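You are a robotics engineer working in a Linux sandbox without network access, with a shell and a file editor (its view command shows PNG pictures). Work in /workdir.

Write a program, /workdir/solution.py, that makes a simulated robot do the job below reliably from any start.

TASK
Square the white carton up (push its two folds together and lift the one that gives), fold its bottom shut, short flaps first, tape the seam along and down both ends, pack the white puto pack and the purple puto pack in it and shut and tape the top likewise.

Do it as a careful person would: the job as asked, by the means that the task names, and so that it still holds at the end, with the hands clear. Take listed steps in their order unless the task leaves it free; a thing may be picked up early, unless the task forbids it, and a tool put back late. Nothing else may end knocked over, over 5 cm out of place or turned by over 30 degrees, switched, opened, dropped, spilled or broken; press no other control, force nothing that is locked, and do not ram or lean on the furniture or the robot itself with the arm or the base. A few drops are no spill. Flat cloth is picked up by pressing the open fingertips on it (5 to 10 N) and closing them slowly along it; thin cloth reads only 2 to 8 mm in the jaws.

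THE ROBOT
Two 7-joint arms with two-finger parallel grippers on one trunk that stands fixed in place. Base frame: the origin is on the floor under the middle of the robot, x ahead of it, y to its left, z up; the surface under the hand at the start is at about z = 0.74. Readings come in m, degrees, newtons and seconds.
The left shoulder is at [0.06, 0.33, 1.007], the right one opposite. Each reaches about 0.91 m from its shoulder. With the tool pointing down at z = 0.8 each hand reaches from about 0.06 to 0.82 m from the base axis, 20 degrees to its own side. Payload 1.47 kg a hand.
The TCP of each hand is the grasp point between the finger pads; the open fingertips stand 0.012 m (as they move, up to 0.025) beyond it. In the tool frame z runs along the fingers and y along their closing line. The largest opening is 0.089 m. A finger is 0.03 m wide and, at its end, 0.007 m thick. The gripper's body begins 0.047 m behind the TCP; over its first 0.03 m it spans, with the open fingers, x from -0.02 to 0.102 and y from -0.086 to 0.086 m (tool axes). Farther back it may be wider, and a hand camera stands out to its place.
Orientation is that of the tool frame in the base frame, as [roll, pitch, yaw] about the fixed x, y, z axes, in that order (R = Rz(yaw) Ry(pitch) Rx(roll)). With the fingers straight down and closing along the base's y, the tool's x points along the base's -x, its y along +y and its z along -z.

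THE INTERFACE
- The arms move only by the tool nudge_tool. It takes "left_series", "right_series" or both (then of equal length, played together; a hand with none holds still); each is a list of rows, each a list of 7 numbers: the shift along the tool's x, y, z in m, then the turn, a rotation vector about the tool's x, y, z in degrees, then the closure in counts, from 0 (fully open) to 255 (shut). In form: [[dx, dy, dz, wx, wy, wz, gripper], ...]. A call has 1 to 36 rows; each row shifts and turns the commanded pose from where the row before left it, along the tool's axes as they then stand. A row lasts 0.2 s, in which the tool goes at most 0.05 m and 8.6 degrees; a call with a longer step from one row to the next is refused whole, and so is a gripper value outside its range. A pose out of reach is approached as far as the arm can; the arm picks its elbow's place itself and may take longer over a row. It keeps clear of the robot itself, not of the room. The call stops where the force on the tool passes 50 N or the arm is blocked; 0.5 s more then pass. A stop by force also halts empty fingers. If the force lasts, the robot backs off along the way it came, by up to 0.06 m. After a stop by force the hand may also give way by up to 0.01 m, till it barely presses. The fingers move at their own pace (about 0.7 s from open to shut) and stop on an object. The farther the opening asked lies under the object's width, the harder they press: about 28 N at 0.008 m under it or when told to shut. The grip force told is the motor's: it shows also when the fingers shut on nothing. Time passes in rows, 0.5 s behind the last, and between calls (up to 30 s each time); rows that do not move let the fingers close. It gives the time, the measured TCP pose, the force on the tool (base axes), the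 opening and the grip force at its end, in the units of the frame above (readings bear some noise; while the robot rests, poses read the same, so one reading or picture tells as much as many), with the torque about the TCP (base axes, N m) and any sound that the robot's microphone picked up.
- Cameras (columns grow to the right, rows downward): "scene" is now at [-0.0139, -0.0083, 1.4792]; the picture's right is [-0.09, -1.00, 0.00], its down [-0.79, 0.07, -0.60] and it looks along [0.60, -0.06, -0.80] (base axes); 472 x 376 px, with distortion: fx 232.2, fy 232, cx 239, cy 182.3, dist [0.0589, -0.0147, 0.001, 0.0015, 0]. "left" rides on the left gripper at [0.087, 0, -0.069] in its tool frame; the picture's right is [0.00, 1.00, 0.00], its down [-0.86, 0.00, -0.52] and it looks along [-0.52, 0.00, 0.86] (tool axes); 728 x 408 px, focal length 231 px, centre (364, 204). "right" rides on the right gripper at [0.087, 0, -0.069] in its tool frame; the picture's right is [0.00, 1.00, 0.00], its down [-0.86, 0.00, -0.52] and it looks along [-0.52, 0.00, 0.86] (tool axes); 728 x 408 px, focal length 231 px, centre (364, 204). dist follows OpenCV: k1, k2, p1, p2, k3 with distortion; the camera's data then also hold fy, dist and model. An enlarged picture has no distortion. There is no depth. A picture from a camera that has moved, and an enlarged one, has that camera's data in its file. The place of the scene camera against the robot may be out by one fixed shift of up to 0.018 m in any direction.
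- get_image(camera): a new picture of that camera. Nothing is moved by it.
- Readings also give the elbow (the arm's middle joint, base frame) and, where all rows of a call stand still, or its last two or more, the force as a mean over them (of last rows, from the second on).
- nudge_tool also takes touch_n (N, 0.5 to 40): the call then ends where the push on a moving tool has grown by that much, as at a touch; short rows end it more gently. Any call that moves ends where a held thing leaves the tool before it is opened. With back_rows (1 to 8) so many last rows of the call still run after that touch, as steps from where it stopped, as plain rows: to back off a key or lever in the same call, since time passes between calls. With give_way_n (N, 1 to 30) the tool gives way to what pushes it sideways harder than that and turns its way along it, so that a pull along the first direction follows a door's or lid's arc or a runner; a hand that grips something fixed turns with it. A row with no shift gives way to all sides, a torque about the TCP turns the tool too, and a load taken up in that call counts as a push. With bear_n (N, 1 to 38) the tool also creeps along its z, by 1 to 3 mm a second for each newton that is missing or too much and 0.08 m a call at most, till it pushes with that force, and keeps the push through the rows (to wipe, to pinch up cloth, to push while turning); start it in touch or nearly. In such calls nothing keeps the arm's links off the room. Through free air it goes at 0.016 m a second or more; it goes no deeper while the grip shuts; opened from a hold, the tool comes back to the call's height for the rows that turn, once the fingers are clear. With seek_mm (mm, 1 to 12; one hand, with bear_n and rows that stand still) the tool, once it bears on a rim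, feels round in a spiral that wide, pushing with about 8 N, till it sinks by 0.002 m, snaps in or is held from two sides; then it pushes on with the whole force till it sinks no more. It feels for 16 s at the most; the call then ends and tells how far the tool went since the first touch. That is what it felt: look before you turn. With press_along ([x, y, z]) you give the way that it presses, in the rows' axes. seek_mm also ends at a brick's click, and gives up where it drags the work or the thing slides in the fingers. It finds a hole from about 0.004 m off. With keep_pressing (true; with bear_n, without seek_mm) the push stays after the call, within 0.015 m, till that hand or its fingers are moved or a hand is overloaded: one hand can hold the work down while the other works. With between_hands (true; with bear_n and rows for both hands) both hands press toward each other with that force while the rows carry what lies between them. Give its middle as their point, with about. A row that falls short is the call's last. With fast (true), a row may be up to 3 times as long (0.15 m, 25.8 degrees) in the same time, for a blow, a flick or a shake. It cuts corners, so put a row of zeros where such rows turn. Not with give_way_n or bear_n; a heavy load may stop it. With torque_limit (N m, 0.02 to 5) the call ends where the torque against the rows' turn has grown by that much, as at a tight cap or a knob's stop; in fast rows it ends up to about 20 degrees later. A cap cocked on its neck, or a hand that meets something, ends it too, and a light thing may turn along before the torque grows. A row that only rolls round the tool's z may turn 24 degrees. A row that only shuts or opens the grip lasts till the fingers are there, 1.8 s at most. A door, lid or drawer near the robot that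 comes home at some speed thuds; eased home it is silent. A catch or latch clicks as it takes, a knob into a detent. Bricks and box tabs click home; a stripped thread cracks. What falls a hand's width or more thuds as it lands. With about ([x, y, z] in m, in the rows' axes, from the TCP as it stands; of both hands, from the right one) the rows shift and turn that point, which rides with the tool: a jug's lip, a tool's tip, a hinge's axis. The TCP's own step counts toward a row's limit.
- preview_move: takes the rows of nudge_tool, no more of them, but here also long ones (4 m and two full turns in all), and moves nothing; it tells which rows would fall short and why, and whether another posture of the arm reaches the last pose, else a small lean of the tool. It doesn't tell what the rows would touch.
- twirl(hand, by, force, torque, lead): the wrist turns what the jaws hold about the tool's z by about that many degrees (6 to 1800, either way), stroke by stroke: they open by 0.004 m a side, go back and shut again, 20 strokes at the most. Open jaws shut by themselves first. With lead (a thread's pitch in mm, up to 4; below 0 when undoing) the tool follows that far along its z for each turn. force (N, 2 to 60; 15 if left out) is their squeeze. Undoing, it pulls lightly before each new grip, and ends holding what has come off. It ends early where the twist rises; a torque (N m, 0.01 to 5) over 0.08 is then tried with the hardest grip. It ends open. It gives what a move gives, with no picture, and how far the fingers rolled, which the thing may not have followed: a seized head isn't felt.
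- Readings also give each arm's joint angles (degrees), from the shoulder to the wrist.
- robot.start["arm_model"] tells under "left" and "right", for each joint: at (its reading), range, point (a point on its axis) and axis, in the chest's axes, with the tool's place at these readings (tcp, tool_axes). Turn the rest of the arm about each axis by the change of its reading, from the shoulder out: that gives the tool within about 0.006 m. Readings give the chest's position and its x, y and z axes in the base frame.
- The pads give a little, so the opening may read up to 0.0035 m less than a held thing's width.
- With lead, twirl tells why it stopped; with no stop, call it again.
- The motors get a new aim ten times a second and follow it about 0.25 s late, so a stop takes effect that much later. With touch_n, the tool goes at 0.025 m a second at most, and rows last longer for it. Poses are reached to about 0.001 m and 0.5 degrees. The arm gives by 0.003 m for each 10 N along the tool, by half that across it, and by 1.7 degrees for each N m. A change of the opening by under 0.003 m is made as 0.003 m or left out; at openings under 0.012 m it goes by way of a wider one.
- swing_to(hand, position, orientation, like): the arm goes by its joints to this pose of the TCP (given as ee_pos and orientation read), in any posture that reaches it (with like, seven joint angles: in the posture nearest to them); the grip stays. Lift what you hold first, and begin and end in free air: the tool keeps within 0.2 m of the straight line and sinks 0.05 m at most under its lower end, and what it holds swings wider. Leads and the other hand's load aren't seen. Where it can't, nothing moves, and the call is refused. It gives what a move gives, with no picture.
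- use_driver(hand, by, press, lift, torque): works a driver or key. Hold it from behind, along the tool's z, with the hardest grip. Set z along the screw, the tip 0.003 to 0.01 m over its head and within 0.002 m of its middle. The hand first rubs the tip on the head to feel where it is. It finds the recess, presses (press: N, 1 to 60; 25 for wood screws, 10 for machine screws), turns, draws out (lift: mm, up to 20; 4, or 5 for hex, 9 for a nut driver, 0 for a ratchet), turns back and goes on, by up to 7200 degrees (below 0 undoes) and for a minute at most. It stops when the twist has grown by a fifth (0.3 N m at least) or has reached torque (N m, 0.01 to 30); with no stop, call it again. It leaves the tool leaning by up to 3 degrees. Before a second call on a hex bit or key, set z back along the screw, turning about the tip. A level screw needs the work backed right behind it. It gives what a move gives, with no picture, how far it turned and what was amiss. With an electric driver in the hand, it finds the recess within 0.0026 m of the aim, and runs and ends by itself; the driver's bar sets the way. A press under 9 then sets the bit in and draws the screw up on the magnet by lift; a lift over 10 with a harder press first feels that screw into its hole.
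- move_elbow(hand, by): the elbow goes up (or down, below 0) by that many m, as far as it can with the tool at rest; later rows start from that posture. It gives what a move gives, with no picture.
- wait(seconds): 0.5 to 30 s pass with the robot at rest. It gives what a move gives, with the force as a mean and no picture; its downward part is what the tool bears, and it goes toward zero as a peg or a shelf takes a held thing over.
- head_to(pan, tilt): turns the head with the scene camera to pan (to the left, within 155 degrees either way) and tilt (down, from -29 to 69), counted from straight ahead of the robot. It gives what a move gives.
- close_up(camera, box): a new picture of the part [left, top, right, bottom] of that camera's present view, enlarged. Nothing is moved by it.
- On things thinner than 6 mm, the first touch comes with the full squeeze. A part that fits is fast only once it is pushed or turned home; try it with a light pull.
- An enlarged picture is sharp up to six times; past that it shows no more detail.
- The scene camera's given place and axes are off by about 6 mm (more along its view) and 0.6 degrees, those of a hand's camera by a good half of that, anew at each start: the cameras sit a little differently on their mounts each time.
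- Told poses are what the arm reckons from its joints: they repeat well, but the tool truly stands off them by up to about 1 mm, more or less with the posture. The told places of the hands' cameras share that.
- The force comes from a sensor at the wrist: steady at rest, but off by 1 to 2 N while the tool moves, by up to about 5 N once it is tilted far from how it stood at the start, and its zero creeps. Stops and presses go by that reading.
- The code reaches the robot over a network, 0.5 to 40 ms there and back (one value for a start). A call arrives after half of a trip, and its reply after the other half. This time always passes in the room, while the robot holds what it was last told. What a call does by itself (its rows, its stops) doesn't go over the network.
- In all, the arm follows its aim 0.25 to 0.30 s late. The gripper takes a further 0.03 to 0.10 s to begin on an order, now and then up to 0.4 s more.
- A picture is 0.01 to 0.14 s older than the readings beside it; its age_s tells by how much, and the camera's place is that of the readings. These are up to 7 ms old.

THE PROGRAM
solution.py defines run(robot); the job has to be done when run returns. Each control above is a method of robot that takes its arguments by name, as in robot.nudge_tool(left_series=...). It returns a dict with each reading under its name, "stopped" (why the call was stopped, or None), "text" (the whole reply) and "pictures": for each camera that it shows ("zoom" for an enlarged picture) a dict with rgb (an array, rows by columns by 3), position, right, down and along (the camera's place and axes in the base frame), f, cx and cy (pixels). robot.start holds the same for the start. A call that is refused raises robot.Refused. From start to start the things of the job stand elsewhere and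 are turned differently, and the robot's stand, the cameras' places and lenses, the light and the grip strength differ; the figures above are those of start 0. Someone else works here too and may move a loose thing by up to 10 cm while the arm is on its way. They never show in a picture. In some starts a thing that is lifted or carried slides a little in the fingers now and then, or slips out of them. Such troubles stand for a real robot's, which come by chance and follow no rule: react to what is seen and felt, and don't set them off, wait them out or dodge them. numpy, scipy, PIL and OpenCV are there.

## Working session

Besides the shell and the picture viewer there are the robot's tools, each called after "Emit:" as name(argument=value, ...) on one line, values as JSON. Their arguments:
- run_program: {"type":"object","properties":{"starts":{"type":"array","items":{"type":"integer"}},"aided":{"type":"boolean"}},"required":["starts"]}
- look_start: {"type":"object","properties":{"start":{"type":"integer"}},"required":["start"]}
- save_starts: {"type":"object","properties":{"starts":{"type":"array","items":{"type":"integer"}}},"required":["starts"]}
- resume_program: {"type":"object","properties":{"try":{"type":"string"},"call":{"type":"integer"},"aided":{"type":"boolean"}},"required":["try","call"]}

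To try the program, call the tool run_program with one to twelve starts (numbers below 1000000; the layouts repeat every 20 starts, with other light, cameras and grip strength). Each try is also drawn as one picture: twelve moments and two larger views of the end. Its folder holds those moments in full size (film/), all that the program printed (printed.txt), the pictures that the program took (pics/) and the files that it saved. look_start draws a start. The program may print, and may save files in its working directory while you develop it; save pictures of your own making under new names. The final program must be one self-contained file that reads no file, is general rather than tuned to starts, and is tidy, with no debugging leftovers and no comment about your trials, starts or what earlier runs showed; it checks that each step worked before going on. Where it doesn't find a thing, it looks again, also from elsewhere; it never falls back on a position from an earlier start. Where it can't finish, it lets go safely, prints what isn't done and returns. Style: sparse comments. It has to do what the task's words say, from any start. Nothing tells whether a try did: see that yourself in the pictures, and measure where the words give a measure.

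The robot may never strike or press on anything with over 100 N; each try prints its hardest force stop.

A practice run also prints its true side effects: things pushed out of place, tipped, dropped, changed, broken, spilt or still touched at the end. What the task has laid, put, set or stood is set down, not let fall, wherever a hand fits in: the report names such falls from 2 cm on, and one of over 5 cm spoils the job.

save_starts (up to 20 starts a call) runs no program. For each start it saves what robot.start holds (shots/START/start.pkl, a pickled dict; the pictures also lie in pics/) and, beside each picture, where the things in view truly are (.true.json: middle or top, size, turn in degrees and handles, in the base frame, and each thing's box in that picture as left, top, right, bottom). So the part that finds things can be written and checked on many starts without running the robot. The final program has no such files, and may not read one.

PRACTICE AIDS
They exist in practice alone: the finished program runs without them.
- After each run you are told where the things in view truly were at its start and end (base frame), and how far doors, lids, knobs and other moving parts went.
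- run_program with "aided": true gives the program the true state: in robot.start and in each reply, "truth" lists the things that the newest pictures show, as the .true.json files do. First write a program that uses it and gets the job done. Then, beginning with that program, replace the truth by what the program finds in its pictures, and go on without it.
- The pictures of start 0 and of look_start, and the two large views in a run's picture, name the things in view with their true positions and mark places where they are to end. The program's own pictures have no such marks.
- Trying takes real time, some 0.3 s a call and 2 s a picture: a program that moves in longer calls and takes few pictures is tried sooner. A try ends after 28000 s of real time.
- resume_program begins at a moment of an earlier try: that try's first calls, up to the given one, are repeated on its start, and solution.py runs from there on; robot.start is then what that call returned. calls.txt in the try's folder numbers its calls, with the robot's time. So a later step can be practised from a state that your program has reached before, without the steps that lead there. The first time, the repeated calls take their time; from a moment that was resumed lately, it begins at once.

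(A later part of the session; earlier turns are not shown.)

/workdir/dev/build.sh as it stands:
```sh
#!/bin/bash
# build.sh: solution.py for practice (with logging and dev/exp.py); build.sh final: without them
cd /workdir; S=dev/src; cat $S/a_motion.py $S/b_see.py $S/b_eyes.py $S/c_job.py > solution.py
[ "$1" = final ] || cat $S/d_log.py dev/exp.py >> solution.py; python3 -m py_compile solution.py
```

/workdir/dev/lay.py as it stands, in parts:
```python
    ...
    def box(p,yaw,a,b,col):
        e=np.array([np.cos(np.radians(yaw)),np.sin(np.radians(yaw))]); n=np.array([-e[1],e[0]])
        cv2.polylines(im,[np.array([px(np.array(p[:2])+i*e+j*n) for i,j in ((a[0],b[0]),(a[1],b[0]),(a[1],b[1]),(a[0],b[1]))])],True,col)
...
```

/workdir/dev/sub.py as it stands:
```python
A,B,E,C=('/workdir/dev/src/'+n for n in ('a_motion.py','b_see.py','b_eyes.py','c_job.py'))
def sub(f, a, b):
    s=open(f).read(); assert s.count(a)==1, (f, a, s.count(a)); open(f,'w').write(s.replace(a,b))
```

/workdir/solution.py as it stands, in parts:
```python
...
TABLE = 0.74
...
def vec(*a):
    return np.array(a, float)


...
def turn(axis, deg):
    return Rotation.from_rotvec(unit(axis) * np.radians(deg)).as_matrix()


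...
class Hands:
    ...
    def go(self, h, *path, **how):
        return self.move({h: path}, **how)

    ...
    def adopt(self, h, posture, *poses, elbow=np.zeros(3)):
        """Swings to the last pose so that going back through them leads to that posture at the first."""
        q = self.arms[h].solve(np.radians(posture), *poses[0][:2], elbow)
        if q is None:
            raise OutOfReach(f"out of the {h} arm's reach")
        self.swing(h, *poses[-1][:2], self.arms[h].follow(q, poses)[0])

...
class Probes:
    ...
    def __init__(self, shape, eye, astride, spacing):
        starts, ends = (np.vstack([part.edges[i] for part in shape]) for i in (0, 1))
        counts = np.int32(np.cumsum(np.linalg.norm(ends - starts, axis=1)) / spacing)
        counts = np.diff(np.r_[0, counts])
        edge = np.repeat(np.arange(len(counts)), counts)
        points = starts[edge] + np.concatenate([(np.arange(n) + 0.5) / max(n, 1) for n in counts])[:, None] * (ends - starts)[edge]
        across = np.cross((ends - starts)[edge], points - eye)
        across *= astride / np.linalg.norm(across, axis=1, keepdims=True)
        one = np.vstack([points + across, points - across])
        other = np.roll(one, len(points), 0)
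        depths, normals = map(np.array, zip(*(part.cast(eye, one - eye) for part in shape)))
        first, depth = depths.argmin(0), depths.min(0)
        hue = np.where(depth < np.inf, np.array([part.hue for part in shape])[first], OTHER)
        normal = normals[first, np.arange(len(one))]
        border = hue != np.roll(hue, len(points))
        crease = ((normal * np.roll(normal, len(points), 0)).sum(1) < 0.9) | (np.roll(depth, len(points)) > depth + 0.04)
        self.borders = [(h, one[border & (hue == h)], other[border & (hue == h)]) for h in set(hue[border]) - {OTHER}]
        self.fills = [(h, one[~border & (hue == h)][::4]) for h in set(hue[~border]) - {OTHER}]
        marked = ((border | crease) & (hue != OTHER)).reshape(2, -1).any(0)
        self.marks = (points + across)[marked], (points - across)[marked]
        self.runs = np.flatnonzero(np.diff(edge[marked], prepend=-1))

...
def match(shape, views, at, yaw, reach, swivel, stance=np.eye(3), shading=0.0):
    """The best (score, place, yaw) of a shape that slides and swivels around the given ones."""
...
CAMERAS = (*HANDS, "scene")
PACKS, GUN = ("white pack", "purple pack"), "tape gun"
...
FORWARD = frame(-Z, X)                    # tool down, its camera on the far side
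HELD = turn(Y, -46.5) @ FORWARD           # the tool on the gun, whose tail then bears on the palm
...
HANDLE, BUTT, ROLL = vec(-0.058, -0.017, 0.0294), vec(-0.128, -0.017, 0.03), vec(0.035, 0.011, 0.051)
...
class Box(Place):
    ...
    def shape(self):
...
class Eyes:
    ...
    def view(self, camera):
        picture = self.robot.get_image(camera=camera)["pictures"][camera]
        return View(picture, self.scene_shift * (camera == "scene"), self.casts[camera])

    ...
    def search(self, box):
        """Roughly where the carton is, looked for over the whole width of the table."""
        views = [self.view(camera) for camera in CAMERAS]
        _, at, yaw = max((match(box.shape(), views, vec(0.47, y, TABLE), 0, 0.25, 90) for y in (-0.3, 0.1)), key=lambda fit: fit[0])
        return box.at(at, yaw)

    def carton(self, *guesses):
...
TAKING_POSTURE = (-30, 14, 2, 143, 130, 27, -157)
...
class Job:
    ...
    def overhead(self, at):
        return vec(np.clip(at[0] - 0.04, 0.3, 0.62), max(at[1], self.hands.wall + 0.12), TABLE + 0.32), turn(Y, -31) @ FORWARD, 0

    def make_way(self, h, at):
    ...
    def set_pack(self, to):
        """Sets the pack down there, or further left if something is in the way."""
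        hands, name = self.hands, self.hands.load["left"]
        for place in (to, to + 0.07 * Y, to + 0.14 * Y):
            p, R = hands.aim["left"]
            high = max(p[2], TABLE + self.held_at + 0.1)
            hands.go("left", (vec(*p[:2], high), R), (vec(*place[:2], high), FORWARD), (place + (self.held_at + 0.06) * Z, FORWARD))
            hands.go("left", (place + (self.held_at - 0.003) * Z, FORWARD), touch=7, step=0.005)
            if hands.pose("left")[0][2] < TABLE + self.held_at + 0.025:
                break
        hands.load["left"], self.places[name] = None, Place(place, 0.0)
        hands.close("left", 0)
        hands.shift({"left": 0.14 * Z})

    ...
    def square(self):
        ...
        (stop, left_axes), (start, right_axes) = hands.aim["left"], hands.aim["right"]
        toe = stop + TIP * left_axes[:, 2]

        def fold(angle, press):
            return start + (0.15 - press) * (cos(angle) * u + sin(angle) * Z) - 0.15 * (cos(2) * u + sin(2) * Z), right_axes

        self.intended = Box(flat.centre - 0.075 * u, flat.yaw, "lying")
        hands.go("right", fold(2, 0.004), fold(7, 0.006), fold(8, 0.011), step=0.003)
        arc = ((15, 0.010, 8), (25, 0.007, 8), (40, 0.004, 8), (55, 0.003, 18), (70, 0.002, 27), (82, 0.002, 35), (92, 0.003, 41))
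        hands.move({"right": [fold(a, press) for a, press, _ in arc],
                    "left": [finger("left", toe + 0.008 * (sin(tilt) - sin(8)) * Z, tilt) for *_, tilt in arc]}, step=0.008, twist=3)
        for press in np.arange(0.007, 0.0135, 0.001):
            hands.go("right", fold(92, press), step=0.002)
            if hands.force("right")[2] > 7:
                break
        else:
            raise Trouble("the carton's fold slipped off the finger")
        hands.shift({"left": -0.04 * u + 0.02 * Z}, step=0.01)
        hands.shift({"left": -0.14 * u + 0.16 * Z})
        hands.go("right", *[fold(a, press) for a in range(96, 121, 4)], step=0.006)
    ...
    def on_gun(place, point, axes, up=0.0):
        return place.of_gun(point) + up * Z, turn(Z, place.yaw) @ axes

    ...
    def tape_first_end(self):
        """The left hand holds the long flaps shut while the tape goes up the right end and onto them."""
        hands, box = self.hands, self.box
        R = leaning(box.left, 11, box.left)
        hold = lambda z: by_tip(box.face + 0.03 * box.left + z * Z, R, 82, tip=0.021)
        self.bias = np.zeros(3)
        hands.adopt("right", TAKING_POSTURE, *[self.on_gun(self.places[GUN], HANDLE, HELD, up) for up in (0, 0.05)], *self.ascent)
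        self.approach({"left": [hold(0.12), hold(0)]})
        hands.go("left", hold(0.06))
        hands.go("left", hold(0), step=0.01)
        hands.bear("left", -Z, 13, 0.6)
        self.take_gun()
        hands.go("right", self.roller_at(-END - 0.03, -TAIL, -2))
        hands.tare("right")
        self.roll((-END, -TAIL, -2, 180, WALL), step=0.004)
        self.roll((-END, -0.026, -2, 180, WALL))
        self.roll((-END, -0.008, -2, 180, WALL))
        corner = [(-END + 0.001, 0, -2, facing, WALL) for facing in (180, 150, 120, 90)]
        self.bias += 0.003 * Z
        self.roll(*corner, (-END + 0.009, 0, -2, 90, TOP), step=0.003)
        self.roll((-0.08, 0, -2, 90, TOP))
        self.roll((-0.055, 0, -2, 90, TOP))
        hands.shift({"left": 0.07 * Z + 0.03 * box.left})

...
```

```bash
cd /workdir/dev; python3 - <<'E'
from sub import *
sub(B,"""        points = starts[edge] + np.concatenate([(np.arange(n) + 0.5) / max(n, 1) for n in counts])[:, None] * (ends - starts)[edge]
""","""        shares = np.concatenate([(np.arange(n) + 0.5) / max(n, 1) for n in counts])
        points = starts[edge] + shares[:, None] * (ends - starts)[edge]
""")
sub(E,"""        _, at, yaw = max((match(box.shape(), views, vec(0.47, y, TABLE), 0, 0.25, 90) for y in (-0.3, 0.1)), key=lambda fit: fit[0])
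""","""        fits = [match(box.shape(), views, vec(0.47, y, TABLE), 0, 0.25, 90) for y in (-0.3, 0.1)]
        _, at, yaw = max(fits, key=lambda fit: fit[0])
""")
sub(E,"""        views = [self.view(camera) for camera in CAMERAS]
        score, at, _ = match(box.shape(), views, box.centre, box.yaw, 0.12, 18)
        return np.linalg.norm(at - box.centre) > 0.02 and score > 1.4 * match(box.shape(), views, box.centre, box.yaw, 0.01, 2)[0]
""","""        shape, views = box.shape(), [self.view(camera) for camera in CAMERAS]
        score, at, _ = match(shape, views, box.centre, box.yaw, 0.12, 18)
        return np.linalg.norm(at - box.centre) > 0.02 and score > 1.4 * match(shape, views, box.centre, box.yaw, 0.01, 2)[0]
""")
sub(C,"""        return vec(np.clip(at[0] - 0.04, 0.3, 0.62), max(at[1], self.hands.wall + 0.12), TABLE + 0.32), turn(Y, -31) @ FORWARD, 0
""","""        x, y = np.clip(at[0] - 0.04, 0.3, 0.62), max(at[1], self.hands.wall + 0.12)
        return vec(x, y, TABLE + 0.32), turn(Y, -31) @ FORWARD, 0
""")
sub(C,"""            hands.go("left", (vec(*p[:2], high), R), (vec(*place[:2], high), FORWARD), (place + (self.held_at + 0.06) * Z, FORWARD))
""","""            hands.go("left", (vec(*p[:2], high), R), (vec(*place[:2], high), FORWARD),
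                     (place + (self.held_at + 0.06) * Z, FORWARD))
""")
sub(C,"""        arc = ((15, 0.010, 8), (25, 0.007, 8), (40, 0.004, 8), (55, 0.003, 18), (70, 0.002, 27), (82, 0.002, 35), (92, 0.003, 41))
""","""        arc = ((15, 0.010, 8), (25, 0.007, 8), (40, 0.004, 8), (55, 0.003, 18),
               (70, 0.002, 27), (82, 0.002, 35), (92, 0.003, 41))
""")
sub(C,"""for *_, tilt in arc]}, step=0.008, twist=3)""","""for *_, tilt in arc]},
                   step=0.008, twist=3)""")
sub(C,"""        hands.adopt("right", TAKING_POSTURE, *[self.on_gun(self.places[GUN], HANDLE, HELD, up) for up in (0, 0.05)], *self.ascent)
""","""        taking = [self.on_gun(self.places[GUN], HANDLE, HELD, up) for up in (0, 0.05)]
        hands.adopt("right", TAKING_POSTURE, *taking, *self.ascent)
""")
E
cd ..; dev/build.sh; timeout 500 python3 dev/fake.py 3 2>&1 | tail -5; dev/build.sh final; tail -15 solution.py; cp solution.py dev/final_083.py
```

```text
3 693s 30 swings  [('arms', 0.015, 'fing', 'fing', 'tape_second_end:1371')]
        yield f"fold the far {end} flap", self.fold_far
        yield f"tape the {end}", self.tape
        if end == "bottom":
            yield "lay the tape gun aside", self.place_gun, self.stand


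def run(robot):
    job = Job(robot)
    for name, step, *how in job.steps():
        try:
            job.attempt(name, step, *how)
        except Trouble as why:
            print(f"Not done: {name} ({why}), nor the steps after it.")
            return
    print("The carton is squared, packed, shut and taped.")
```

Emit:
run_program(starts=[90,91,92,93,94,95,96,97,98,99,100,101])

```text
start 90: the program ran to its end; ended at 950 s after 570 calls; force stops 0; side effects: none; picture: runs/083_start90/film.png
truly, at the start (base frame, m): white puto pack middle [0.542, 0.16, 0.762], turned 176.0 degrees; white carton inside top [0.519, -0.02, 0.818], turned -106.0 degrees; purple puto pack middle [0.613, 0.264, 0.762], turned 13.0 degrees; white carton back bottom flap middle [0.436, -0.152, 0.75], turned to 0.0 degrees (shut 90.0, open 0.0); white carton back wall middle [0.52, -0.177, 0.75], turned to 178.0 degrees (shut 90.0, open 0.0); white carton front bottom flap middle [0.478, -0.008, 0.741], turned to 0.0 degrees (shut 90.0, open 0.0); white carton back top flap middle [0.605, -0.201, 0.75], turned to 0.0 degrees (shut 90.0, open 0.0); white carton left bottom flap middle [0.491, 0.024, 0.748], turned to 0.0 degrees (shut 90.0, open 0.0); white carton left wall middle [0.572, 0.001, 0.748], turned to 2.0 degrees (shut 90.0, open 0.0); white carton front top flap middle [0.647, -0.057, 0.741], turned to 0.0 degrees (shut 90.0, open 0.0); white carton left top flap middle [0.653, -0.023, 0.748], turned to 0.0 degrees (shut 90.0, open 0.0); red tape gun middle [0.547, -0.409, 0.769], turned -3.0 degrees
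truly, at the end (base frame, m): white carton middle [0.578, -0.161, 0.791], turned -90.0 degrees; white carton right top flap middle [0.501, -0.235, 0.838], turned to 90.0 degrees (shut 90.0, open 0.0); red tape gun middle [0.548, -0.404, 0.769], turned -4.0 degrees; white carton right wall middle [0.501, -0.273, 0.791], turned to 89.8 degrees (shut 90.0, open 0.0); white carton left top flap middle [0.501, -0.088, 0.838], turned to 90.0 degrees (shut 90.0, open 0.0); white carton left wall middle [0.501, -0.049, 0.791], turned to 89.8 degrees (shut 90.0, open 0.0); white carton front top flap middle [0.54, -0.161, 0.841], turned to 90.3 degrees (shut 90.0, open 0.0); white carton back top flap middle [0.463, -0.161, 0.841], turned to 90.1 degrees (shut 90.0, open 0.0); white carton back wall middle [0.425, -0.161, 0.791], turned to 90.2 degrees (shut 90.0, open 0.0)
truly, parts that move: white carton back bottom flap turns from 90 (shut) to 0 (open) degrees: 0 at the start, 0 to 90.3 on the way, 90 at the end; white carton back wall turns from 90 (shut) to 0 (open) degrees: 178 at the start, 45.6 to 178 on the way, 90.2 at the end; white carton front bottom flap turns from 90 (shut) to 0 (open) degrees: 0 at the start, 0 to 90.3 on the way, 90 at the end; white carton back top flap turns from 90 (shut) to 0 (open) degrees: 0 at the start, -2.9 to 90.3 on the way, 90.1 at the end; white carton left bottom flap turns from 90 (shut) to 0 (open) degrees: 0 at the start, 0 to 119.1 on the way, 89.7 at the end; white carton left wall turns from 90 (shut) to 0 (open) degrees: 2 at the start, 2 to 134.4 on the way, 89.8 at the end; white carton front top flap turns from 90 (shut) to 0 (open) degrees: 0 at the start, -1.7 to 90.3 on the way, 90.3 at the end; white carton left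 top flap turns from 90 (shut) to 0 (open) degrees: 0 at the start, 0 to 113.5 on the way, 90 at the end
tape the bottom: the roller doesn't bear on the carton
The carton is squared, packed, shut and taped.

start 91: the program ran to its end; ended at 874 s after 512 calls; force stops 0; side effects: none; picture: runs/083_start91/film.png
truly, at the start (base frame, m): white carton middle [0.395, -0.126, 0.741], turned -111.0 degrees; white puto pack middle [0.432, 0.076, 0.762], turned 158.0 degrees; white carton inside top [0.353, -0.11, 0.818], turned -111.0 degrees; purple puto pack middle [0.459, 0.221, 0.762], turned 163.0 degrees; white carton left top flap middle [0.486, -0.124, 0.748], turned to 0.0 degrees (shut 90.0, open 0.0); white carton front top flap middle [0.477, -0.158, 0.741], turned to 0.0 degrees (shut 90.0, open 0.0); white carton left wall middle [0.407, -0.094, 0.748], turned to 2.0 degrees (shut 90.0, open 0.0); white carton back top flap middle [0.423, -0.298, 0.75], turned to 0.0 degrees (shut 90.0, open 0.0); white carton back wall middle [0.341, -0.266, 0.75], turned to 178.0 degrees (shut 90.0, open 0.0); white carton left bottom flap middle [0.329, -0.063, 0.748], turned to 0.0 degrees (shut 90.0, open 0.0); white carton front bottom flap middle [0.313, -0.095, 0.741], turned to 0.0 degrees (shut 90.0, open 0.0); white carton back bottom flap middle [0.259, -0.234, 0.75], turned to 0.0 degrees (shut 90.0, open 0.0); carton leaflet middle [0.712, -0.129, 0.873], turned -74.0 degrees; steamer cloth middle [0.722, 0.315, 0.767], its own corners [[0.644, 0.368, 0.743], [0.611, 0.264, 0.742], [0.756, 0.244, 0.74], [0.75, 0.453, 0.787]], 25% lying open; red tape gun middle [0.492, -0.549, 0.769], turned 20.0 degrees
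truly, at the end (base frame, m): white carton middle [0.488, -0.161, 0.791], turned -90.0 degrees; red tape gun middle [0.492, -0.548, 0.769], turned 20.0 degrees; white carton left top flap middle [0.412, -0.087, 0.838], turned to 90.0 degrees (shut 90.0, open 0.0); white carton left wall middle [0.412, -0.049, 0.791], turned to 89.9 degrees (shut 90.0, open 0.0); white carton back top flap middle [0.373, -0.16, 0.841], turned to 90.1 degrees (shut 90.0, open 0.0); white carton front top flap middle [0.45, -0.161, 0.841], turned to 90.3 degrees (shut 90.0, open 0.0); white carton right top flap middle [0.412, -0.234, 0.838], turned to 90.0 degrees (shut 90.0, open 0.0); white carton right wall middle [0.411, -0.272, 0.791], turned to 89.9 degrees (shut 90.0, open 0.0); white carton back wall middle [0.335, -0.16, 0.791], turned to 90.1 degrees (shut 90.0, open 0.0)
truly, parts that move: white carton left top flap turns from 90 (shut) to 0 (open) degrees: 0 at the start, 0 to 114.7 on the way, 90 at the end; white carton front top flap turns from 90 (shut) to 0 (open) degrees: 0 at the start, -1.5 to 90.3 on the way, 90.3 at the end; white carton left wall turns from 90 (shut) to 0 (open) degrees: 2 at the start, 2 to 134.9 on the way, 89.9 at the end; white carton back top flap turns from 90 (shut) to 0 (open) degrees: 0 at the start, -3.3 to 90.3 on the way, 90.1 at the end; white carton back wall turns from 90 (shut) to 0 (open) degrees: 178 at the start, 45.1 to 178 on the way, 90.1 at the end; white carton left bottom flap turns from 90 (shut) to 0 (open) degrees: 0 at the start, 0 to 114 on the way, 89.7 at the end; white carton front bottom flap turns from 90 (shut) to 0 (open) degrees: 0 at the start, 0 to 90.3 on the way, 90 at the end; white carton back bottom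 flap turns from 90 (shut) to 0 (open) degrees: 0 at the start, 0 to 90.3 on the way, 90 at the end
The carton is squared, packed, shut and taped.

start 92: the program ran to its end; ended at 872 s after 508 calls; force stops 0; side effects: none; picture: runs/083_start92/film.png
truly, at the start (base frame, m): white carton middle [0.404, -0.139, 0.741], turned -100.0 degrees; white puto pack middle [0.425, 0.05, 0.762], turned -3.0 degrees; white carton inside top [0.36, -0.131, 0.818], turned -100.0 degrees; purple puto pack middle [0.471, 0.225, 0.762], turned 129.0 degrees; carton leaflet middle [0.71, -0.187, 0.873], turned -92.0 degrees; white carton back top flap middle [0.464, -0.302, 0.75], turned to 0.0 degrees (shut 90.0, open 0.0); white carton front top flap middle [0.49, -0.154, 0.741], turned to 0.0 degrees (shut 90.0, open 0.0); white carton left top flap middle [0.493, -0.119, 0.748], turned to 0.0 degrees (shut 90.0, open 0.0); white carton back wall middle [0.377, -0.286, 0.75], turned to 178.0 degrees (shut 90.0, open 0.0); white carton left wall middle [0.41, -0.104, 0.748], turned to 2.0 degrees (shut 90.0, open 0.0); white carton back bottom flap middle [0.291, -0.271, 0.75], turned to 0.0 degrees (shut 90.0, open 0.0); white carton front bottom flap middle [0.317, -0.123, 0.741], turned to 0.0 degrees (shut 90.0, open 0.0); white carton left bottom flap middle [0.327, -0.089, 0.748], turned to 0.0 degrees (shut 90.0, open 0.0); red tape gun middle [0.504, -0.55, 0.769], turned 29.0 degrees
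truly, at the end (base frame, m): white carton middle [0.488, -0.161, 0.791], turned -90.0 degrees; red tape gun middle [0.506, -0.552, 0.769], turned 28.0 degrees; white carton left top flap middle [0.412, -0.087, 0.838], turned to 89.9 degrees (shut 90.0, open 0.0); white carton left wall middle [0.411, -0.049, 0.791], turned to 89.9 degrees (shut 90.0, open 0.0); white carton back top flap middle [0.373, -0.161, 0.841], turned to 90.1 degrees (shut 90.0, open 0.0); white carton front top flap middle [0.45, -0.161, 0.841], turned to 90.2 degrees (shut 90.0, open 0.0); white carton right top flap middle [0.412, -0.234, 0.838], turned to 89.9 degrees (shut 90.0, open 0.0); white carton right wall middle [0.411, -0.272, 0.791], turned to 89.9 degrees (shut 90.0, open 0.0); white carton back wall middle [0.335, -0.161, 0.791], turned to 90.1 degrees (shut 90.0, open 0.0)
truly, parts that move: white carton back top flap turns from 90 (shut) to 0 (open) degrees: 0 at the start, -3.1 to 90.3 on the way, 90.1 at the end; white carton front top flap turns from 90 (shut) to 0 (open) degrees: 0 at the start, -1.9 to 90.3 on the way, 90.2 at the end; white carton left top flap turns from 90 (shut) to 0 (open) degrees: 0 at the start, 0 to 112.2 on the way, 89.9 at the end; white carton back wall turns from 90 (shut) to 0 (open) degrees: 178 at the start, 45.1 to 178 on the way, 90.1 at the end; white carton left wall turns from 90 (shut) to 0 (open) degrees: 2 at the start, 2 to 134.9 on the way, 89.9 at the end; white carton back bottom flap turns from 90 (shut) to 0 (open) degrees: 0 at the start, 0 to 90.3 on the way, 90 at the end; white carton front bottom flap turns from 90 (shut) to 0 (open) degrees: 0 at the start, 0 to 90.3 on the way, 90 at the end; white carton left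 bottom flap turns from 90 (shut) to 0 (open) degrees: 0 at the start, 0 to 109.6 on the way, 89.7 at the end
The carton is squared, packed, shut and taped.

start 93: the program ran to its end; ended at 841 s after 488 calls; force stops 0; side effects: none; picture: runs/083_start93/film.png
truly, at the start (base frame, m): white carton middle [0.435, -0.069, 0.741], turned -116.0 degrees; white puto pack middle [0.494, 0.134, 0.762], turned -14.0 degrees; white carton inside top [0.395, -0.049, 0.818], turned -116.0 degrees; purple puto pack middle [0.536, 0.291, 0.762], turned -27.0 degrees; white carton left wall middle [0.451, -0.037, 0.748], turned to 2.0 degrees (shut 90.0, open 0.0); white carton front top flap middle [0.514, -0.108, 0.741], turned to 0.0 degrees (shut 90.0, open 0.0); white carton left top flap middle [0.526, -0.075, 0.748], turned to 0.0 degrees (shut 90.0, open 0.0); white carton back wall middle [0.368, -0.203, 0.75], turned to 178.0 degrees (shut 90.0, open 0.0); white carton back top flap middle [0.447, -0.242, 0.75], turned to 0.0 degrees (shut 90.0, open 0.0); white carton front bottom flap middle [0.356, -0.03, 0.741], turned to 0.0 degrees (shut 90.0, open 0.0); white carton left bottom flap middle [0.375, 0.0, 0.748], turned to 0.0 degrees (shut 90.0, open 0.0); white carton back bottom flap middle [0.289, -0.164, 0.75], turned to 0.0 degrees (shut 90.0, open 0.0); red tape gun middle [0.498, -0.4, 0.769], turned 14.0 degrees; carton leaflet middle [0.823, -0.116, 0.873], turned -105.0 degrees; steamer cloth middle [0.772, 0.415, 0.767], its own corners [[0.694, 0.468, 0.743], [0.661, 0.364, 0.742], [0.806, 0.344, 0.74], [0.8, 0.553, 0.787]], 25% lying open
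truly, at the end (base frame, m): white carton middle [0.49, -0.161, 0.791], turned -90.0 degrees; white carton right top flap middle [0.413, -0.235, 0.838], turned to 89.9 degrees (shut 90.0, open 0.0); red tape gun middle [0.498, -0.398, 0.769], turned 13.0 degrees; white carton right wall middle [0.414, -0.273, 0.791], turned to 89.9 degrees (shut 90.0, open 0.0); white carton left top flap middle [0.413, -0.088, 0.838], turned to 89.9 degrees (shut 90.0, open 0.0); white carton front top flap middle [0.452, -0.162, 0.841], turned to 90.3 degrees (shut 90.0, open 0.0); white carton left wall middle [0.412, -0.05, 0.791], turned to 89.9 degrees (shut 90.0, open 0.0); white carton back top flap middle [0.375, -0.162, 0.841], turned to 90.1 degrees (shut 90.0, open 0.0); white carton back wall middle [0.336, -0.162, 0.791], turned to 90.1 degrees (shut 90.0, open 0.0)
truly, parts that move: white carton left wall turns from 90 (shut) to 0 (open) degrees: 2 at the start, 2 to 134.6 on the way, 89.9 at the end; white carton front top flap turns from 90 (shut) to 0 (open) degrees: 0 at the start, -1.7 to 90.3 on the way, 90.3 at the end; white carton left top flap turns from 90 (shut) to 0 (open) degrees: 0 at the start, 0 to 113.7 on the way, 89.9 at the end; white carton back wall turns from 90 (shut) to 0 (open) degrees: 178 at the start, 45.4 to 178 on the way, 90.1 at the end; white carton back top flap turns from 90 (shut) to 0 (open) degrees: 0 at the start, -2.8 to 90.3 on the way, 90.1 at the end; white carton front bottom flap turns from 90 (shut) to 0 (open) degrees: 0 at the start, 0 to 90.3 on the way, 90 at the end; white carton left bottom flap turns from 90 (shut) to 0 (open) degrees: 0 at the start, 0 to 115.2 on the way, 89.7 at the end; white carton back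 bottom flap turns from 90 (shut) to 0 (open) degrees: 0 at the start, 0 to 90.3 on the way, 90 at the end
The carton is squared, packed, shut and taped.

start 94: the program ran to its end; ended at 860 s after 494 calls; force stops 0; side effects: none; picture: runs/083_start94/film.png
truly, at the start (base frame, m): white puto pack middle [0.502, -0.014, 0.762], turned -31.0 degrees; white carton inside top [0.319, -0.3, 0.818], turned -16.0 degrees; purple puto pack middle [0.389, 0.118, 0.762], turned -1.0 degrees; white carton back bottom flap middle [0.451, -0.383, 0.75], turned to 0.0 degrees (shut 90.0, open 0.0); white carton back wall middle [0.476, -0.299, 0.75], turned to 178.0 degrees (shut 90.0, open 0.0); red tape gun middle [0.384, -0.612, 0.769], turned 16.0 degrees; white carton front bottom flap middle [0.307, -0.341, 0.741], turned to 0.0 degrees (shut 90.0, open 0.0); white carton left bottom flap middle [0.275, -0.328, 0.748], turned to 0.0 degrees (shut 90.0, open 0.0); white carton back top flap middle [0.5, -0.214, 0.75], turned to 0.0 degrees (shut 90.0, open 0.0); white carton left wall middle [0.298, -0.247, 0.748], turned to 2.0 degrees (shut 90.0, open 0.0); white carton front top flap middle [0.356, -0.173, 0.741], turned to 0.0 degrees (shut 90.0, open 0.0); white carton left top flap middle [0.322, -0.166, 0.748], turned to 0.0 degrees (shut 90.0, open 0.0); carton leaflet middle [0.761, -0.111, 0.873], turned -102.0 degrees
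truly, at the end (base frame, m): white carton middle [0.491, -0.159, 0.791], turned -90.0 degrees; red tape gun middle [0.382, -0.612, 0.769], turned 12.0 degrees; white carton left top flap middle [0.414, -0.086, 0.838], turned to 89.9 degrees (shut 90.0, open 0.0); white carton left wall middle [0.414, -0.048, 0.791], turned to 89.9 degrees (shut 90.0, open 0.0); white carton back top flap middle [0.376, -0.159, 0.841], turned to 90.1 degrees (shut 90.0, open 0.0); white carton front top flap middle [0.453, -0.159, 0.841], turned to 90.3 degrees (shut 90.0, open 0.0); white carton back wall middle [0.338, -0.159, 0.791], turned to 90.1 degrees (shut 90.0, open 0.0); white carton right top flap middle [0.414, -0.233, 0.838], turned to 89.9 degrees (shut 90.0, open 0.0); white carton right wall middle [0.414, -0.271, 0.791], turned to 89.9 degrees (shut 90.0, open 0.0)
truly, parts that move: white carton back bottom flap turns from 90 (shut) to 0 (open) degrees: 0 at the start, 0 to 90.3 on the way, 90 at the end; white carton back wall turns from 90 (shut) to 0 (open) degrees: 178 at the start, 45 to 178 on the way, 90.1 at the end; white carton front bottom flap turns from 90 (shut) to 0 (open) degrees: 0 at the start, 0 to 90.3 on the way, 90 at the end; white carton left bottom flap turns from 90 (shut) to 0 (open) degrees: 0 at the start, 0 to 117.1 on the way, 89.7 at the end; white carton back top flap turns from 90 (shut) to 0 (open) degrees: 0 at the start, -3 to 90.3 on the way, 90.1 at the end; white carton left wall turns from 90 (shut) to 0 (open) degrees: 2 at the start, 2 to 135 on the way, 89.9 at the end; white carton front top flap turns from 90 (shut) to 0 (open) degrees: 0 at the start, -1.6 to 90.3 on the way, 90.3 at the end; white carton left top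 flap turns from 90 (shut) to 0 (open) degrees: 0 at the start, 0 to 113.4 on the way, 89.9 at the end
The carton is squared, packed, shut and taped.

start 95: the program ran to its end; ended at 836 s after 489 calls; force stops 0; side effects: none; picture: runs/083_start95/film.png
truly, at the start (base frame, m): white carton middle [0.595, -0.077, 0.741], turned -99.0 degrees; white puto pack middle [0.562, 0.101, 0.762], turned 3.0 degrees; white carton inside top [0.551, -0.07, 0.818], turned -99.0 degrees; purple puto pack middle [0.616, 0.253, 0.762], turned 173.0 degrees; white carton back bottom flap middle [0.485, -0.211, 0.75], turned to 0.0 degrees (shut 90.0, open 0.0); white carton front bottom flap middle [0.508, -0.063, 0.741], turned to 0.0 degrees (shut 90.0, open 0.0); white carton back wall middle [0.571, -0.225, 0.75], turned to 178.0 degrees (shut 90.0, open 0.0); white carton left bottom flap middle [0.517, -0.029, 0.748], turned to 0.0 degrees (shut 90.0, open 0.0); white carton left wall middle [0.6, -0.042, 0.748], turned to 2.0 degrees (shut 90.0, open 0.0); white carton back top flap middle [0.658, -0.238, 0.75], turned to 0.0 degrees (shut 90.0, open 0.0); white carton front top flap middle [0.682, -0.09, 0.741], turned to 0.0 degrees (shut 90.0, open 0.0); white carton left top flap middle [0.684, -0.055, 0.748], turned to 0.0 degrees (shut 90.0, open 0.0)
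truly, at the end (base frame, m): white carton middle [0.58, -0.163, 0.791], turned -90.0 degrees; red tape gun middle [0.599, -0.514, 0.769], turned 25.0 degrees; white carton left top flap middle [0.503, -0.09, 0.838], turned to 89.9 degrees (shut 90.0, open 0.0); white carton left wall middle [0.503, -0.052, 0.791], turned to 89.9 degrees (shut 90.0, open 0.0); white carton right top flap middle [0.503, -0.237, 0.838], turned to 89.9 degrees (shut 90.0, open 0.0); white carton back top flap middle [0.465, -0.164, 0.841], turned to 90.1 degrees (shut 90.0, open 0.0); white carton front top flap middle [0.542, -0.164, 0.841], turned to 90.2 degrees (shut 90.0, open 0.0); white carton right wall middle [0.503, -0.275, 0.791], turned to 89.9 degrees (shut 90.0, open 0.0); white carton back wall middle [0.426, -0.164, 0.791], turned to 90.1 degrees (shut 90.0, open 0.0)
truly, parts that move: white carton back bottom flap turns from 90 (shut) to 0 (open) degrees: 0 at the start, 0 to 90.3 on the way, 90 at the end; white carton front bottom flap turns from 90 (shut) to 0 (open) degrees: 0 at the start, 0 to 90.3 on the way, 90 at the end; white carton back wall turns from 90 (shut) to 0 (open) degrees: 178 at the start, 45 to 178 on the way, 90.1 at the end; white carton left bottom flap turns from 90 (shut) to 0 (open) degrees: 0 at the start, 0 to 116.4 on the way, 89.7 at the end; white carton left wall turns from 90 (shut) to 0 (open) degrees: 2 at the start, 2 to 135 on the way, 89.9 at the end; white carton back top flap turns from 90 (shut) to 0 (open) degrees: 0 at the start, -3.3 to 90.3 on the way, 90.1 at the end; white carton front top flap turns from 90 (shut) to 0 (open) degrees: 0 at the start, -2 to 90.3 on the way, 90.2 at the end; white carton left top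 flap turns from 90 (shut) to 0 (open) degrees: 0 at the start, 0 to 113.4 on the way, 89.9 at the end
The carton is squared, packed, shut and taped.

start 96: the program ran to its end; ended at 860 s after 512 calls; force stops 0; side effects: none; picture: runs/083_start96/film.png
truly, at the start (base frame, m): white carton middle [0.516, -0.065, 0.741], turned -90.0 degrees; white puto pack middle [0.546, 0.12, 0.762], turned -2.0 degrees; white carton inside top [0.471, -0.065, 0.818], turned -90.0 degrees; purple puto pack middle [0.489, 0.246, 0.762], turned -7.0 degrees; white carton front bottom flap middle [0.428, -0.065, 0.741], turned to 0.0 degrees (shut 90.0, open 0.0); white carton left bottom flap middle [0.431, -0.03, 0.748], turned to 0.0 degrees (shut 90.0, open 0.0); white carton back bottom flap middle [0.428, -0.215, 0.75], turned to 0.0 degrees (shut 90.0, open 0.0); white carton left wall middle [0.516, -0.03, 0.748], turned to 2.0 degrees (shut 90.0, open 0.0); white carton back wall middle [0.516, -0.215, 0.75], turned to 178.0 degrees (shut 90.0, open 0.0); white carton front top flap middle [0.604, -0.065, 0.741], turned to 0.0 degrees (shut 90.0, open 0.0); white carton left top flap middle [0.601, -0.03, 0.748], turned to 0.0 degrees (shut 90.0, open 0.0); white carton back top flap middle [0.604, -0.215, 0.75], turned to 0.0 degrees (shut 90.0, open 0.0); red tape gun middle [0.54, -0.466, 0.769], turned 10.0 degrees
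truly, at the end (base frame, m): white carton middle [0.578, -0.16, 0.791], turned -90.0 degrees; red tape gun middle [0.542, -0.466, 0.769], turned 10.0 degrees; white carton left top flap middle [0.501, -0.087, 0.838], turned to 90.0 degrees (shut 90.0, open 0.0); white carton right top flap middle [0.501, -0.234, 0.838], turned to 90.0 degrees (shut 90.0, open 0.0); white carton left wall middle [0.501, -0.049, 0.791], turned to 89.8 degrees (shut 90.0, open 0.0); white carton right wall middle [0.501, -0.272, 0.791], turned to 89.8 degrees (shut 90.0, open 0.0); white carton back top flap middle [0.463, -0.16, 0.841], turned to 90.1 degrees (shut 90.0, open 0.0); white carton front top flap middle [0.54, -0.16, 0.841], turned to 90.3 degrees (shut 90.0, open 0.0); white carton back wall middle [0.425, -0.16, 0.791], turned to 90.2 degrees (shut 90.0, open 0.0)
truly, parts that move: white carton front bottom flap turns from 90 (shut) to 0 (open) degrees: 0 at the start, 0 to 90.3 on the way, 90 at the end; white carton left bottom flap turns from 90 (shut) to 0 (open) degrees: 0 at the start, 0 to 120.3 on the way, 89.7 at the end; white carton back bottom flap turns from 90 (shut) to 0 (open) degrees: 0 at the start, -1.2 to 90.3 on the way, 90 at the end; white carton left wall turns from 90 (shut) to 0 (open) degrees: 2 at the start, 2 to 134.9 on the way, 89.8 at the end; white carton back wall turns from 90 (shut) to 0 (open) degrees: 178 at the start, 45.1 to 178 on the way, 90.2 at the end; white carton front top flap turns from 90 (shut) to 0 (open) degrees: 0 at the start, -2.5 to 90.3 on the way, 90.3 at the end; white carton left top flap turns from 90 (shut) to 0 (open) degrees: 0 at the start, 0 to 113.7 on the way, 90 at the end; white carton back top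 flap turns from 90 (shut) to 0 (open) degrees: 0 at the start, -2.6 to 90.3 on the way, 90.1 at the end
fold the near bottom flap: a flap jams
The carton is squared, packed, shut and taped.

start 97: the program ran to its end; ended at 851 s after 507 calls; force stops 0; side effects: none; picture: runs/083_start97/film.png
truly, at the start (base frame, m): white puto pack middle [0.492, 0.011, 0.762], turned -5.0 degrees; white carton inside top [0.487, -0.169, 0.818], turned -102.0 degrees; purple puto pack middle [0.455, 0.165, 0.762], turned -60.0 degrees; white carton back bottom flap middle [0.414, -0.307, 0.75], turned to 0.0 degrees (shut 90.0, open 0.0); white carton back wall middle [0.501, -0.325, 0.75], turned to 178.0 degrees (shut 90.0, open 0.0); white carton front bottom flap middle [0.445, -0.16, 0.741], turned to 0.0 degrees (shut 90.0, open 0.0); white carton left bottom flap middle [0.455, -0.126, 0.748], turned to 0.0 degrees (shut 90.0, open 0.0); white carton left wall middle [0.538, -0.143, 0.748], turned to 2.0 degrees (shut 90.0, open 0.0); white carton back top flap middle [0.587, -0.342, 0.75], turned to 0.0 degrees (shut 90.0, open 0.0); white carton front top flap middle [0.617, -0.196, 0.741], turned to 0.0 degrees (shut 90.0, open 0.0); white carton left top flap middle [0.621, -0.16, 0.748], turned to 0.0 degrees (shut 90.0, open 0.0); red tape gun middle [0.487, -0.536, 0.769], turned 18.0 degrees
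truly, at the end (base frame, m): white carton middle [0.571, -0.163, 0.791], turned -90.0 degrees; red tape gun middle [0.488, -0.541, 0.769], turned 18.0 degrees; white carton left top flap middle [0.494, -0.089, 0.838], turned to 89.9 degrees (shut 90.0, open 0.0); white carton left wall middle [0.494, -0.051, 0.791], turned to 89.9 degrees (shut 90.0, open 0.0); white carton back top flap middle [0.455, -0.163, 0.841], turned to 90.1 degrees (shut 90.0, open 0.0); white carton front top flap middle [0.533, -0.163, 0.841], turned to 90.2 degrees (shut 90.0, open 0.0); white carton right top flap middle [0.494, -0.236, 0.838], turned to 89.9 degrees (shut 90.0, open 0.0); white carton right wall middle [0.494, -0.274, 0.791], turned to 89.9 degrees (shut 90.0, open 0.0); white carton back wall middle [0.417, -0.163, 0.791], turned to 90.1 degrees (shut 90.0, open 0.0)
truly, parts that move: white carton back bottom flap turns from 90 (shut) to 0 (open) degrees: 0 at the start, 0 to 90.3 on the way, 90 at the end; white carton back wall turns from 90 (shut) to 0 (open) degrees: 178 at the start, 45.2 to 178 on the way, 90.1 at the end; white carton front bottom flap turns from 90 (shut) to 0 (open) degrees: 0 at the start, 0 to 90.3 on the way, 90 at the end; white carton left bottom flap turns from 90 (shut) to 0 (open) degrees: 0 at the start, 0 to 117.2 on the way, 89.7 at the end; white carton left wall turns from 90 (shut) to 0 (open) degrees: 2 at the start, 2 to 134.8 on the way, 89.9 at the end; white carton back top flap turns from 90 (shut) to 0 (open) degrees: 0 at the start, -3.1 to 90.3 on the way, 90.1 at the end; white carton front top flap turns from 90 (shut) to 0 (open) degrees: 0 at the start, -1.9 to 90.3 on the way, 90.2 at the end; white carton left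 top flap turns from 90 (shut) to 0 (open) degrees: 0 at the start, 0 to 113.8 on the way, 89.9 at the end
The carton is squared, packed, shut and taped.

start 98: the program ran to its end; ended at 1020 s after 583 calls; force stops 0; side effects: none; picture: runs/083_start98/film.png
truly, at the start (base frame, m): white carton middle [0.465, -0.074, 0.741], turned -91.0 degrees; white puto pack middle [0.496, 0.113, 0.762], turned -165.0 degrees; white carton inside top [0.42, -0.074, 0.818], turned -91.0 degrees; purple puto pack middle [0.505, 0.26, 0.762], turned -28.0 degrees; white carton back wall middle [0.463, -0.224, 0.75], turned to 178.0 degrees (shut 90.0, open 0.0); white carton back bottom flap middle [0.375, -0.223, 0.75], turned to 0.0 degrees (shut 90.0, open 0.0); white carton left wall middle [0.465, -0.039, 0.748], turned to 2.0 degrees (shut 90.0, open 0.0); white carton front bottom flap middle [0.377, -0.074, 0.741], turned to 0.0 degrees (shut 90.0, open 0.0); white carton left bottom flap middle [0.38, -0.038, 0.748], turned to 0.0 degrees (shut 90.0, open 0.0); white carton back top flap middle [0.551, -0.225, 0.75], turned to 0.0 degrees (shut 90.0, open 0.0); white carton front top flap middle [0.553, -0.075, 0.741], turned to 0.0 degrees (shut 90.0, open 0.0); white carton left top flap middle [0.549, -0.04, 0.748], turned to 0.0 degrees (shut 90.0, open 0.0); carton leaflet middle [0.749, -0.047, 0.873], turned -99.0 degrees
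truly, at the end (base frame, m): white carton middle [0.524, -0.161, 0.791], turned -90.0 degrees; red tape gun middle [0.55, -0.504, 0.769], turned 8.0 degrees; white carton left top flap middle [0.447, -0.087, 0.838], turned to 89.9 degrees (shut 90.0, open 0.0); white carton left wall middle [0.447, -0.049, 0.791], turned to 89.9 degrees (shut 90.0, open 0.0); white carton right top flap middle [0.447, -0.234, 0.838], turned to 89.9 degrees (shut 90.0, open 0.0); white carton back top flap middle [0.408, -0.16, 0.841], turned to 90.1 degrees (shut 90.0, open 0.0); white carton front top flap middle [0.486, -0.16, 0.841], turned to 90.2 degrees (shut 90.0, open 0.0); white carton right wall middle [0.447, -0.272, 0.791], turned to 89.9 degrees (shut 90.0, open 0.0); white carton back wall middle [0.37, -0.16, 0.791], turned to 90.1 degrees (shut 90.0, open 0.0); carton leaflet middle [0.749, -0.047, 0.873], turned -99.0 degrees
truly, parts that move: white carton back wall turns from 90 (shut) to 0 (open) degrees: 178 at the start, 45 to 178 on the way, 90.1 at the end; white carton back bottom flap turns from 90 (shut) to 0 (open) degrees: 0 at the start, 0 to 90.3 on the way, 90 at the end; white carton left wall turns from 90 (shut) to 0 (open) degrees: 2 at the start, 2 to 135 on the way, 89.9 at the end; white carton front bottom flap turns from 90 (shut) to 0 (open) degrees: 0 at the start, 0 to 90.3 on the way, 90 at the end; white carton left bottom flap turns from 90 (shut) to 0 (open) degrees: 0 at the start, 0 to 110.6 on the way, 89.7 at the end; white carton back top flap turns from 90 (shut) to 0 (open) degrees: 0 at the start, -2.6 to 90.3 on the way, 90.1 at the end; white carton front top flap turns from 90 (shut) to 0 (open) degrees: 0 at the start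, -1.8 to 90.3 on the way, 90.2 at the end; white carton left top flap turns from 90 (shut) to 0 (open) degrees: 0 at the start, 0 to 114.5 on the way, 89.9 at the end
tape the bottom: stopped in row 7 (right hand): the held thing left the tool; the commanded pose is now the measured one
tape the bottom: stopped in row 1 (right hand): the held thing left the tool; the commanded pose is now the measured one
The carton is squared, packed, shut and taped.

start 99: the program ran to its end; ended at 903 s after 535 calls; force stops 0; side effects: none; picture: runs/083_start99/film.png
truly, at the start (base frame, m): white puto pack middle [0.598, 0.133, 0.762], turned 2.0 degrees; white carton inside top [0.488, -0.086, 0.818], turned -118.0 degrees; purple puto pack middle [0.534, 0.26, 0.762], turned 164.0 degrees; white carton back wall middle [0.458, -0.239, 0.75], turned to 178.0 degrees (shut 90.0, open 0.0); white carton back bottom flap middle [0.38, -0.198, 0.75], turned to 0.0 degrees (shut 90.0, open 0.0); white carton back top flap middle [0.536, -0.28, 0.75], turned to 0.0 degrees (shut 90.0, open 0.0); white carton front bottom flap middle [0.45, -0.066, 0.741], turned to 0.0 degrees (shut 90.0, open 0.0); white carton left wall middle [0.544, -0.075, 0.748], turned to 2.0 degrees (shut 90.0, open 0.0); white carton left bottom flap middle [0.469, -0.036, 0.748], turned to 0.0 degrees (shut 90.0, open 0.0); white carton front top flap middle [0.606, -0.147, 0.741], turned to 0.0 degrees (shut 90.0, open 0.0); white carton left top flap middle [0.619, -0.115, 0.748], turned to 0.0 degrees (shut 90.0, open 0.0); red tape gun middle [0.529, -0.493, 0.769], turned 16.0 degrees
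truly, at the end (base frame, m): white carton middle [0.554, -0.162, 0.791], turned -90.0 degrees; red tape gun middle [0.531, -0.495, 0.769], turned 15.0 degrees; white carton left top flap middle [0.477, -0.089, 0.838], turned to 90.0 degrees (shut 90.0, open 0.0); white carton left wall middle [0.477, -0.051, 0.791], turned to 89.9 degrees (shut 90.0, open 0.0); white carton right top flap middle [0.478, -0.236, 0.838], turned to 90.0 degrees (shut 90.0, open 0.0); white carton right wall middle [0.478, -0.274, 0.791], turned to 89.9 degrees (shut 90.0, open 0.0); white carton back top flap middle [0.439, -0.163, 0.841], turned to 90.1 degrees (shut 90.0, open 0.0); white carton front top flap middle [0.516, -0.162, 0.841], turned to 90.3 degrees (shut 90.0, open 0.0); white carton back wall middle [0.401, -0.163, 0.791], turned to 90.1 degrees (shut 90.0, open 0.0)
truly, parts that move: white carton back wall turns from 90 (shut) to 0 (open) degrees: 178 at the start, 45.1 to 178 on the way, 90.1 at the end; white carton back bottom flap turns from 90 (shut) to 0 (open) degrees: 0 at the start, 0 to 90.3 on the way, 90 at the end; white carton back top flap turns from 90 (shut) to 0 (open) degrees: 0 at the start, -3 to 90.3 on the way, 90.1 at the end; white carton front bottom flap turns from 90 (shut) to 0 (open) degrees: 0 at the start, 0 to 90.3 on the way, 90 at the end; white carton left wall turns from 90 (shut) to 0 (open) degrees: 2 at the start, 2 to 134.9 on the way, 89.9 at the end; white carton left bottom flap turns from 90 (shut) to 0 (open) degrees: 0 at the start, 0 to 115.2 on the way, 89.7 at the end; white carton front top flap turns from 90 (shut) to 0 (open) degrees: 0 at the start, -1.5 to 90.3 on the way, 90.3 at the end; white carton left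 top flap turns from 90 (shut) to 0 (open) degrees: 0 at the start, 0 to 114.5 on the way, 90 at the end
pack the white pack: stopped in row 4 (left hand): the held thing left the tool; the commanded pose is now the measured one
pack the white pack: stopped in row 4 (left hand): the held thing left the tool; the commanded pose is now the measured one
pack the white pack: stopped in row 5 (left hand): the held thing left the tool; the commanded pose is now the measured one
The carton is squared, packed, shut and taped.

start 100: the program ran to its end; ended at 861 s after 499 calls; force stops 0; side effects: none; picture: runs/083_start100/film.png
truly, at the start (base frame, m): white carton middle [0.485, -0.153, 0.741], turned -102.0 degrees; white puto pack middle [0.525, 0.056, 0.762], turned -4.0 degrees; white carton inside top [0.442, -0.143, 0.818], turned -102.0 degrees; purple puto pack middle [0.614, 0.177, 0.762], turned -11.0 degrees; white carton back top flap middle [0.539, -0.318, 0.75], turned to 0.0 degrees (shut 90.0, open 0.0); red tape gun middle [0.599, -0.455, 0.769], turned 28.0 degrees; white carton back wall middle [0.453, -0.299, 0.75], turned to 178.0 degrees (shut 90.0, open 0.0); white carton front top flap middle [0.571, -0.172, 0.741], turned to 0.0 degrees (shut 90.0, open 0.0); white carton back bottom flap middle [0.367, -0.281, 0.75], turned to 0.0 degrees (shut 90.0, open 0.0); white carton left top flap middle [0.575, -0.137, 0.748], turned to 0.0 degrees (shut 90.0, open 0.0); white carton left wall middle [0.493, -0.119, 0.748], turned to 2.0 degrees (shut 90.0, open 0.0); white carton front bottom flap middle [0.399, -0.134, 0.741], turned to 0.0 degrees (shut 90.0, open 0.0); white carton left bottom flap middle [0.41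, -0.101, 0.748], turned to 0.0 degrees (shut 90.0, open 0.0)
truly, at the end (base frame, m): white carton middle [0.529, -0.162, 0.791], turned -90.0 degrees; red tape gun middle [0.601, -0.454, 0.769], turned 28.0 degrees; white carton left top flap middle [0.453, -0.089, 0.838], turned to 90.0 degrees (shut 90.0, open 0.0); white carton left wall middle [0.453, -0.051, 0.791], turned to 89.9 degrees (shut 90.0, open 0.0); white carton right top flap middle [0.453, -0.236, 0.838], turned to 90.0 degrees (shut 90.0, open 0.0); white carton right wall middle [0.452, -0.274, 0.791], turned to 89.9 degrees (shut 90.0, open 0.0); white carton back top flap middle [0.414, -0.162, 0.841], turned to 90.1 degrees (shut 90.0, open 0.0); white carton front top flap middle [0.491, -0.162, 0.841], turned to 90.3 degrees (shut 90.0, open 0.0); white carton back wall middle [0.376, -0.162, 0.791], turned to 90.1 degrees (shut 90.0, open 0.0)
truly, parts that move: white carton back top flap turns from 90 (shut) to 0 (open) degrees: 0 at the start, -2.9 to 90.3 on the way, 90.1 at the end; white carton back wall turns from 90 (shut) to 0 (open) degrees: 178 at the start, 45.3 to 178 on the way, 90.1 at the end; white carton front top flap turns from 90 (shut) to 0 (open) degrees: 0 at the start, -1.7 to 90.3 on the way, 90.3 at the end; white carton back bottom flap turns from 90 (shut) to 0 (open) degrees: 0 at the start, 0 to 90.3 on the way, 90 at the end; white carton left top flap turns from 90 (shut) to 0 (open) degrees: 0 at the start, 0 to 112.9 on the way, 90 at the end; white carton left wall turns from 90 (shut) to 0 (open) degrees: 2 at the start, 2 to 134.7 on the way, 89.9 at the end; white carton front bottom flap turns from 90 (shut) to 0 (open) degrees: 0 at the start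, 0 to 90.3 on the way, 90 at the end; white carton left bottom flap turns from 90 (shut) to 0 (open) degrees: 0 at the start, 0 to 120.3 on the way, 89.7 at the end
The carton is squared, packed, shut and taped.

start 101: the program ran to its end; ended at 863 s after 508 calls; force stops 0; side effects: none; picture: runs/083_start101/film.png
truly, at the start (base frame, m): white puto pack middle [0.425, 0.087, 0.762], turned 13.0 degrees; white carton inside top [0.416, -0.113, 0.818], turned -73.0 degrees; purple puto pack middle [0.54, 0.217, 0.762], turned -20.0 degrees; white carton back bottom flap middle [0.418, -0.269, 0.75], turned to 0.0 degrees (shut 90.0, open 0.0); white carton back wall middle [0.503, -0.243, 0.75], turned to 178.0 degrees (shut 90.0, open 0.0); white carton front bottom flap middle [0.375, -0.125, 0.741], turned to 0.0 degrees (shut 90.0, open 0.0); white carton left bottom flap middle [0.368, -0.091, 0.748], turned to 0.0 degrees (shut 90.0, open 0.0); white carton left wall middle [0.449, -0.066, 0.748], turned to 2.0 degrees (shut 90.0, open 0.0); white carton back top flap middle [0.587, -0.218, 0.75], turned to 0.0 degrees (shut 90.0, open 0.0); white carton front top flap middle [0.543, -0.074, 0.741], turned to 0.0 degrees (shut 90.0, open 0.0); white carton left top flap middle [0.53, -0.042, 0.748], turned to 0.0 degrees (shut 90.0, open 0.0); red tape gun middle [0.57, -0.511, 0.769], turned 13.0 degrees
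truly, at the end (base frame, m): white carton middle [0.54, -0.159, 0.791], turned -90.0 degrees; red tape gun middle [0.572, -0.507, 0.769], turned 11.0 degrees; white carton left top flap middle [0.463, -0.085, 0.838], turned to 89.9 degrees (shut 90.0, open 0.0); white carton left wall middle [0.463, -0.047, 0.791], turned to 89.9 degrees (shut 90.0, open 0.0); white carton back top flap middle [0.424, -0.159, 0.841], turned to 90.1 degrees (shut 90.0, open 0.0); white carton front top flap middle [0.502, -0.159, 0.841], turned to 90.3 degrees (shut 90.0, open 0.0); white carton right top flap middle [0.463, -0.232, 0.838], turned to 89.9 degrees (shut 90.0, open 0.0); white carton right wall middle [0.463, -0.27, 0.791], turned to 89.9 degrees (shut 90.0, open 0.0); white carton back wall middle [0.386, -0.158, 0.791], turned to 90.1 degrees (shut 90.0, open 0.0)
truly, parts that move: white carton back bottom flap turns from 90 (shut) to 0 (open) degrees: 0 at the start, 0 to 90.3 on the way, 90 at the end; white carton back wall turns from 90 (shut) to 0 (open) degrees: 178 at the start, 45.1 to 178 on the way, 90.1 at the end; white carton front bottom flap turns from 90 (shut) to 0 (open) degrees: 0 at the start, 0 to 90.3 on the way, 90 at the end; white carton left bottom flap turns from 90 (shut) to 0 (open) degrees: 0 at the start, 0 to 116.1 on the way, 89.7 at the end; white carton left wall turns from 90 (shut) to 0 (open) degrees: 2 at the start, 2 to 134.9 on the way, 89.9 at the end; white carton back top flap turns from 90 (shut) to 0 (open) degrees: 0 at the start, -2.8 to 90.3 on the way, 90.1 at the end; white carton front top flap turns from 90 (shut) to 0 (open) degrees: 0 at the start, -1.7 to 90.3 on the way, 90.3 at the end; white carton left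 top flap turns from 90 (shut) to 0 (open) degrees: 0 at the start, 0 to 113.9 on the way, 89.9 at the end
set the white pack aside: a finger came down on the white pack
The carton is squared, packed, shut and taped.
```

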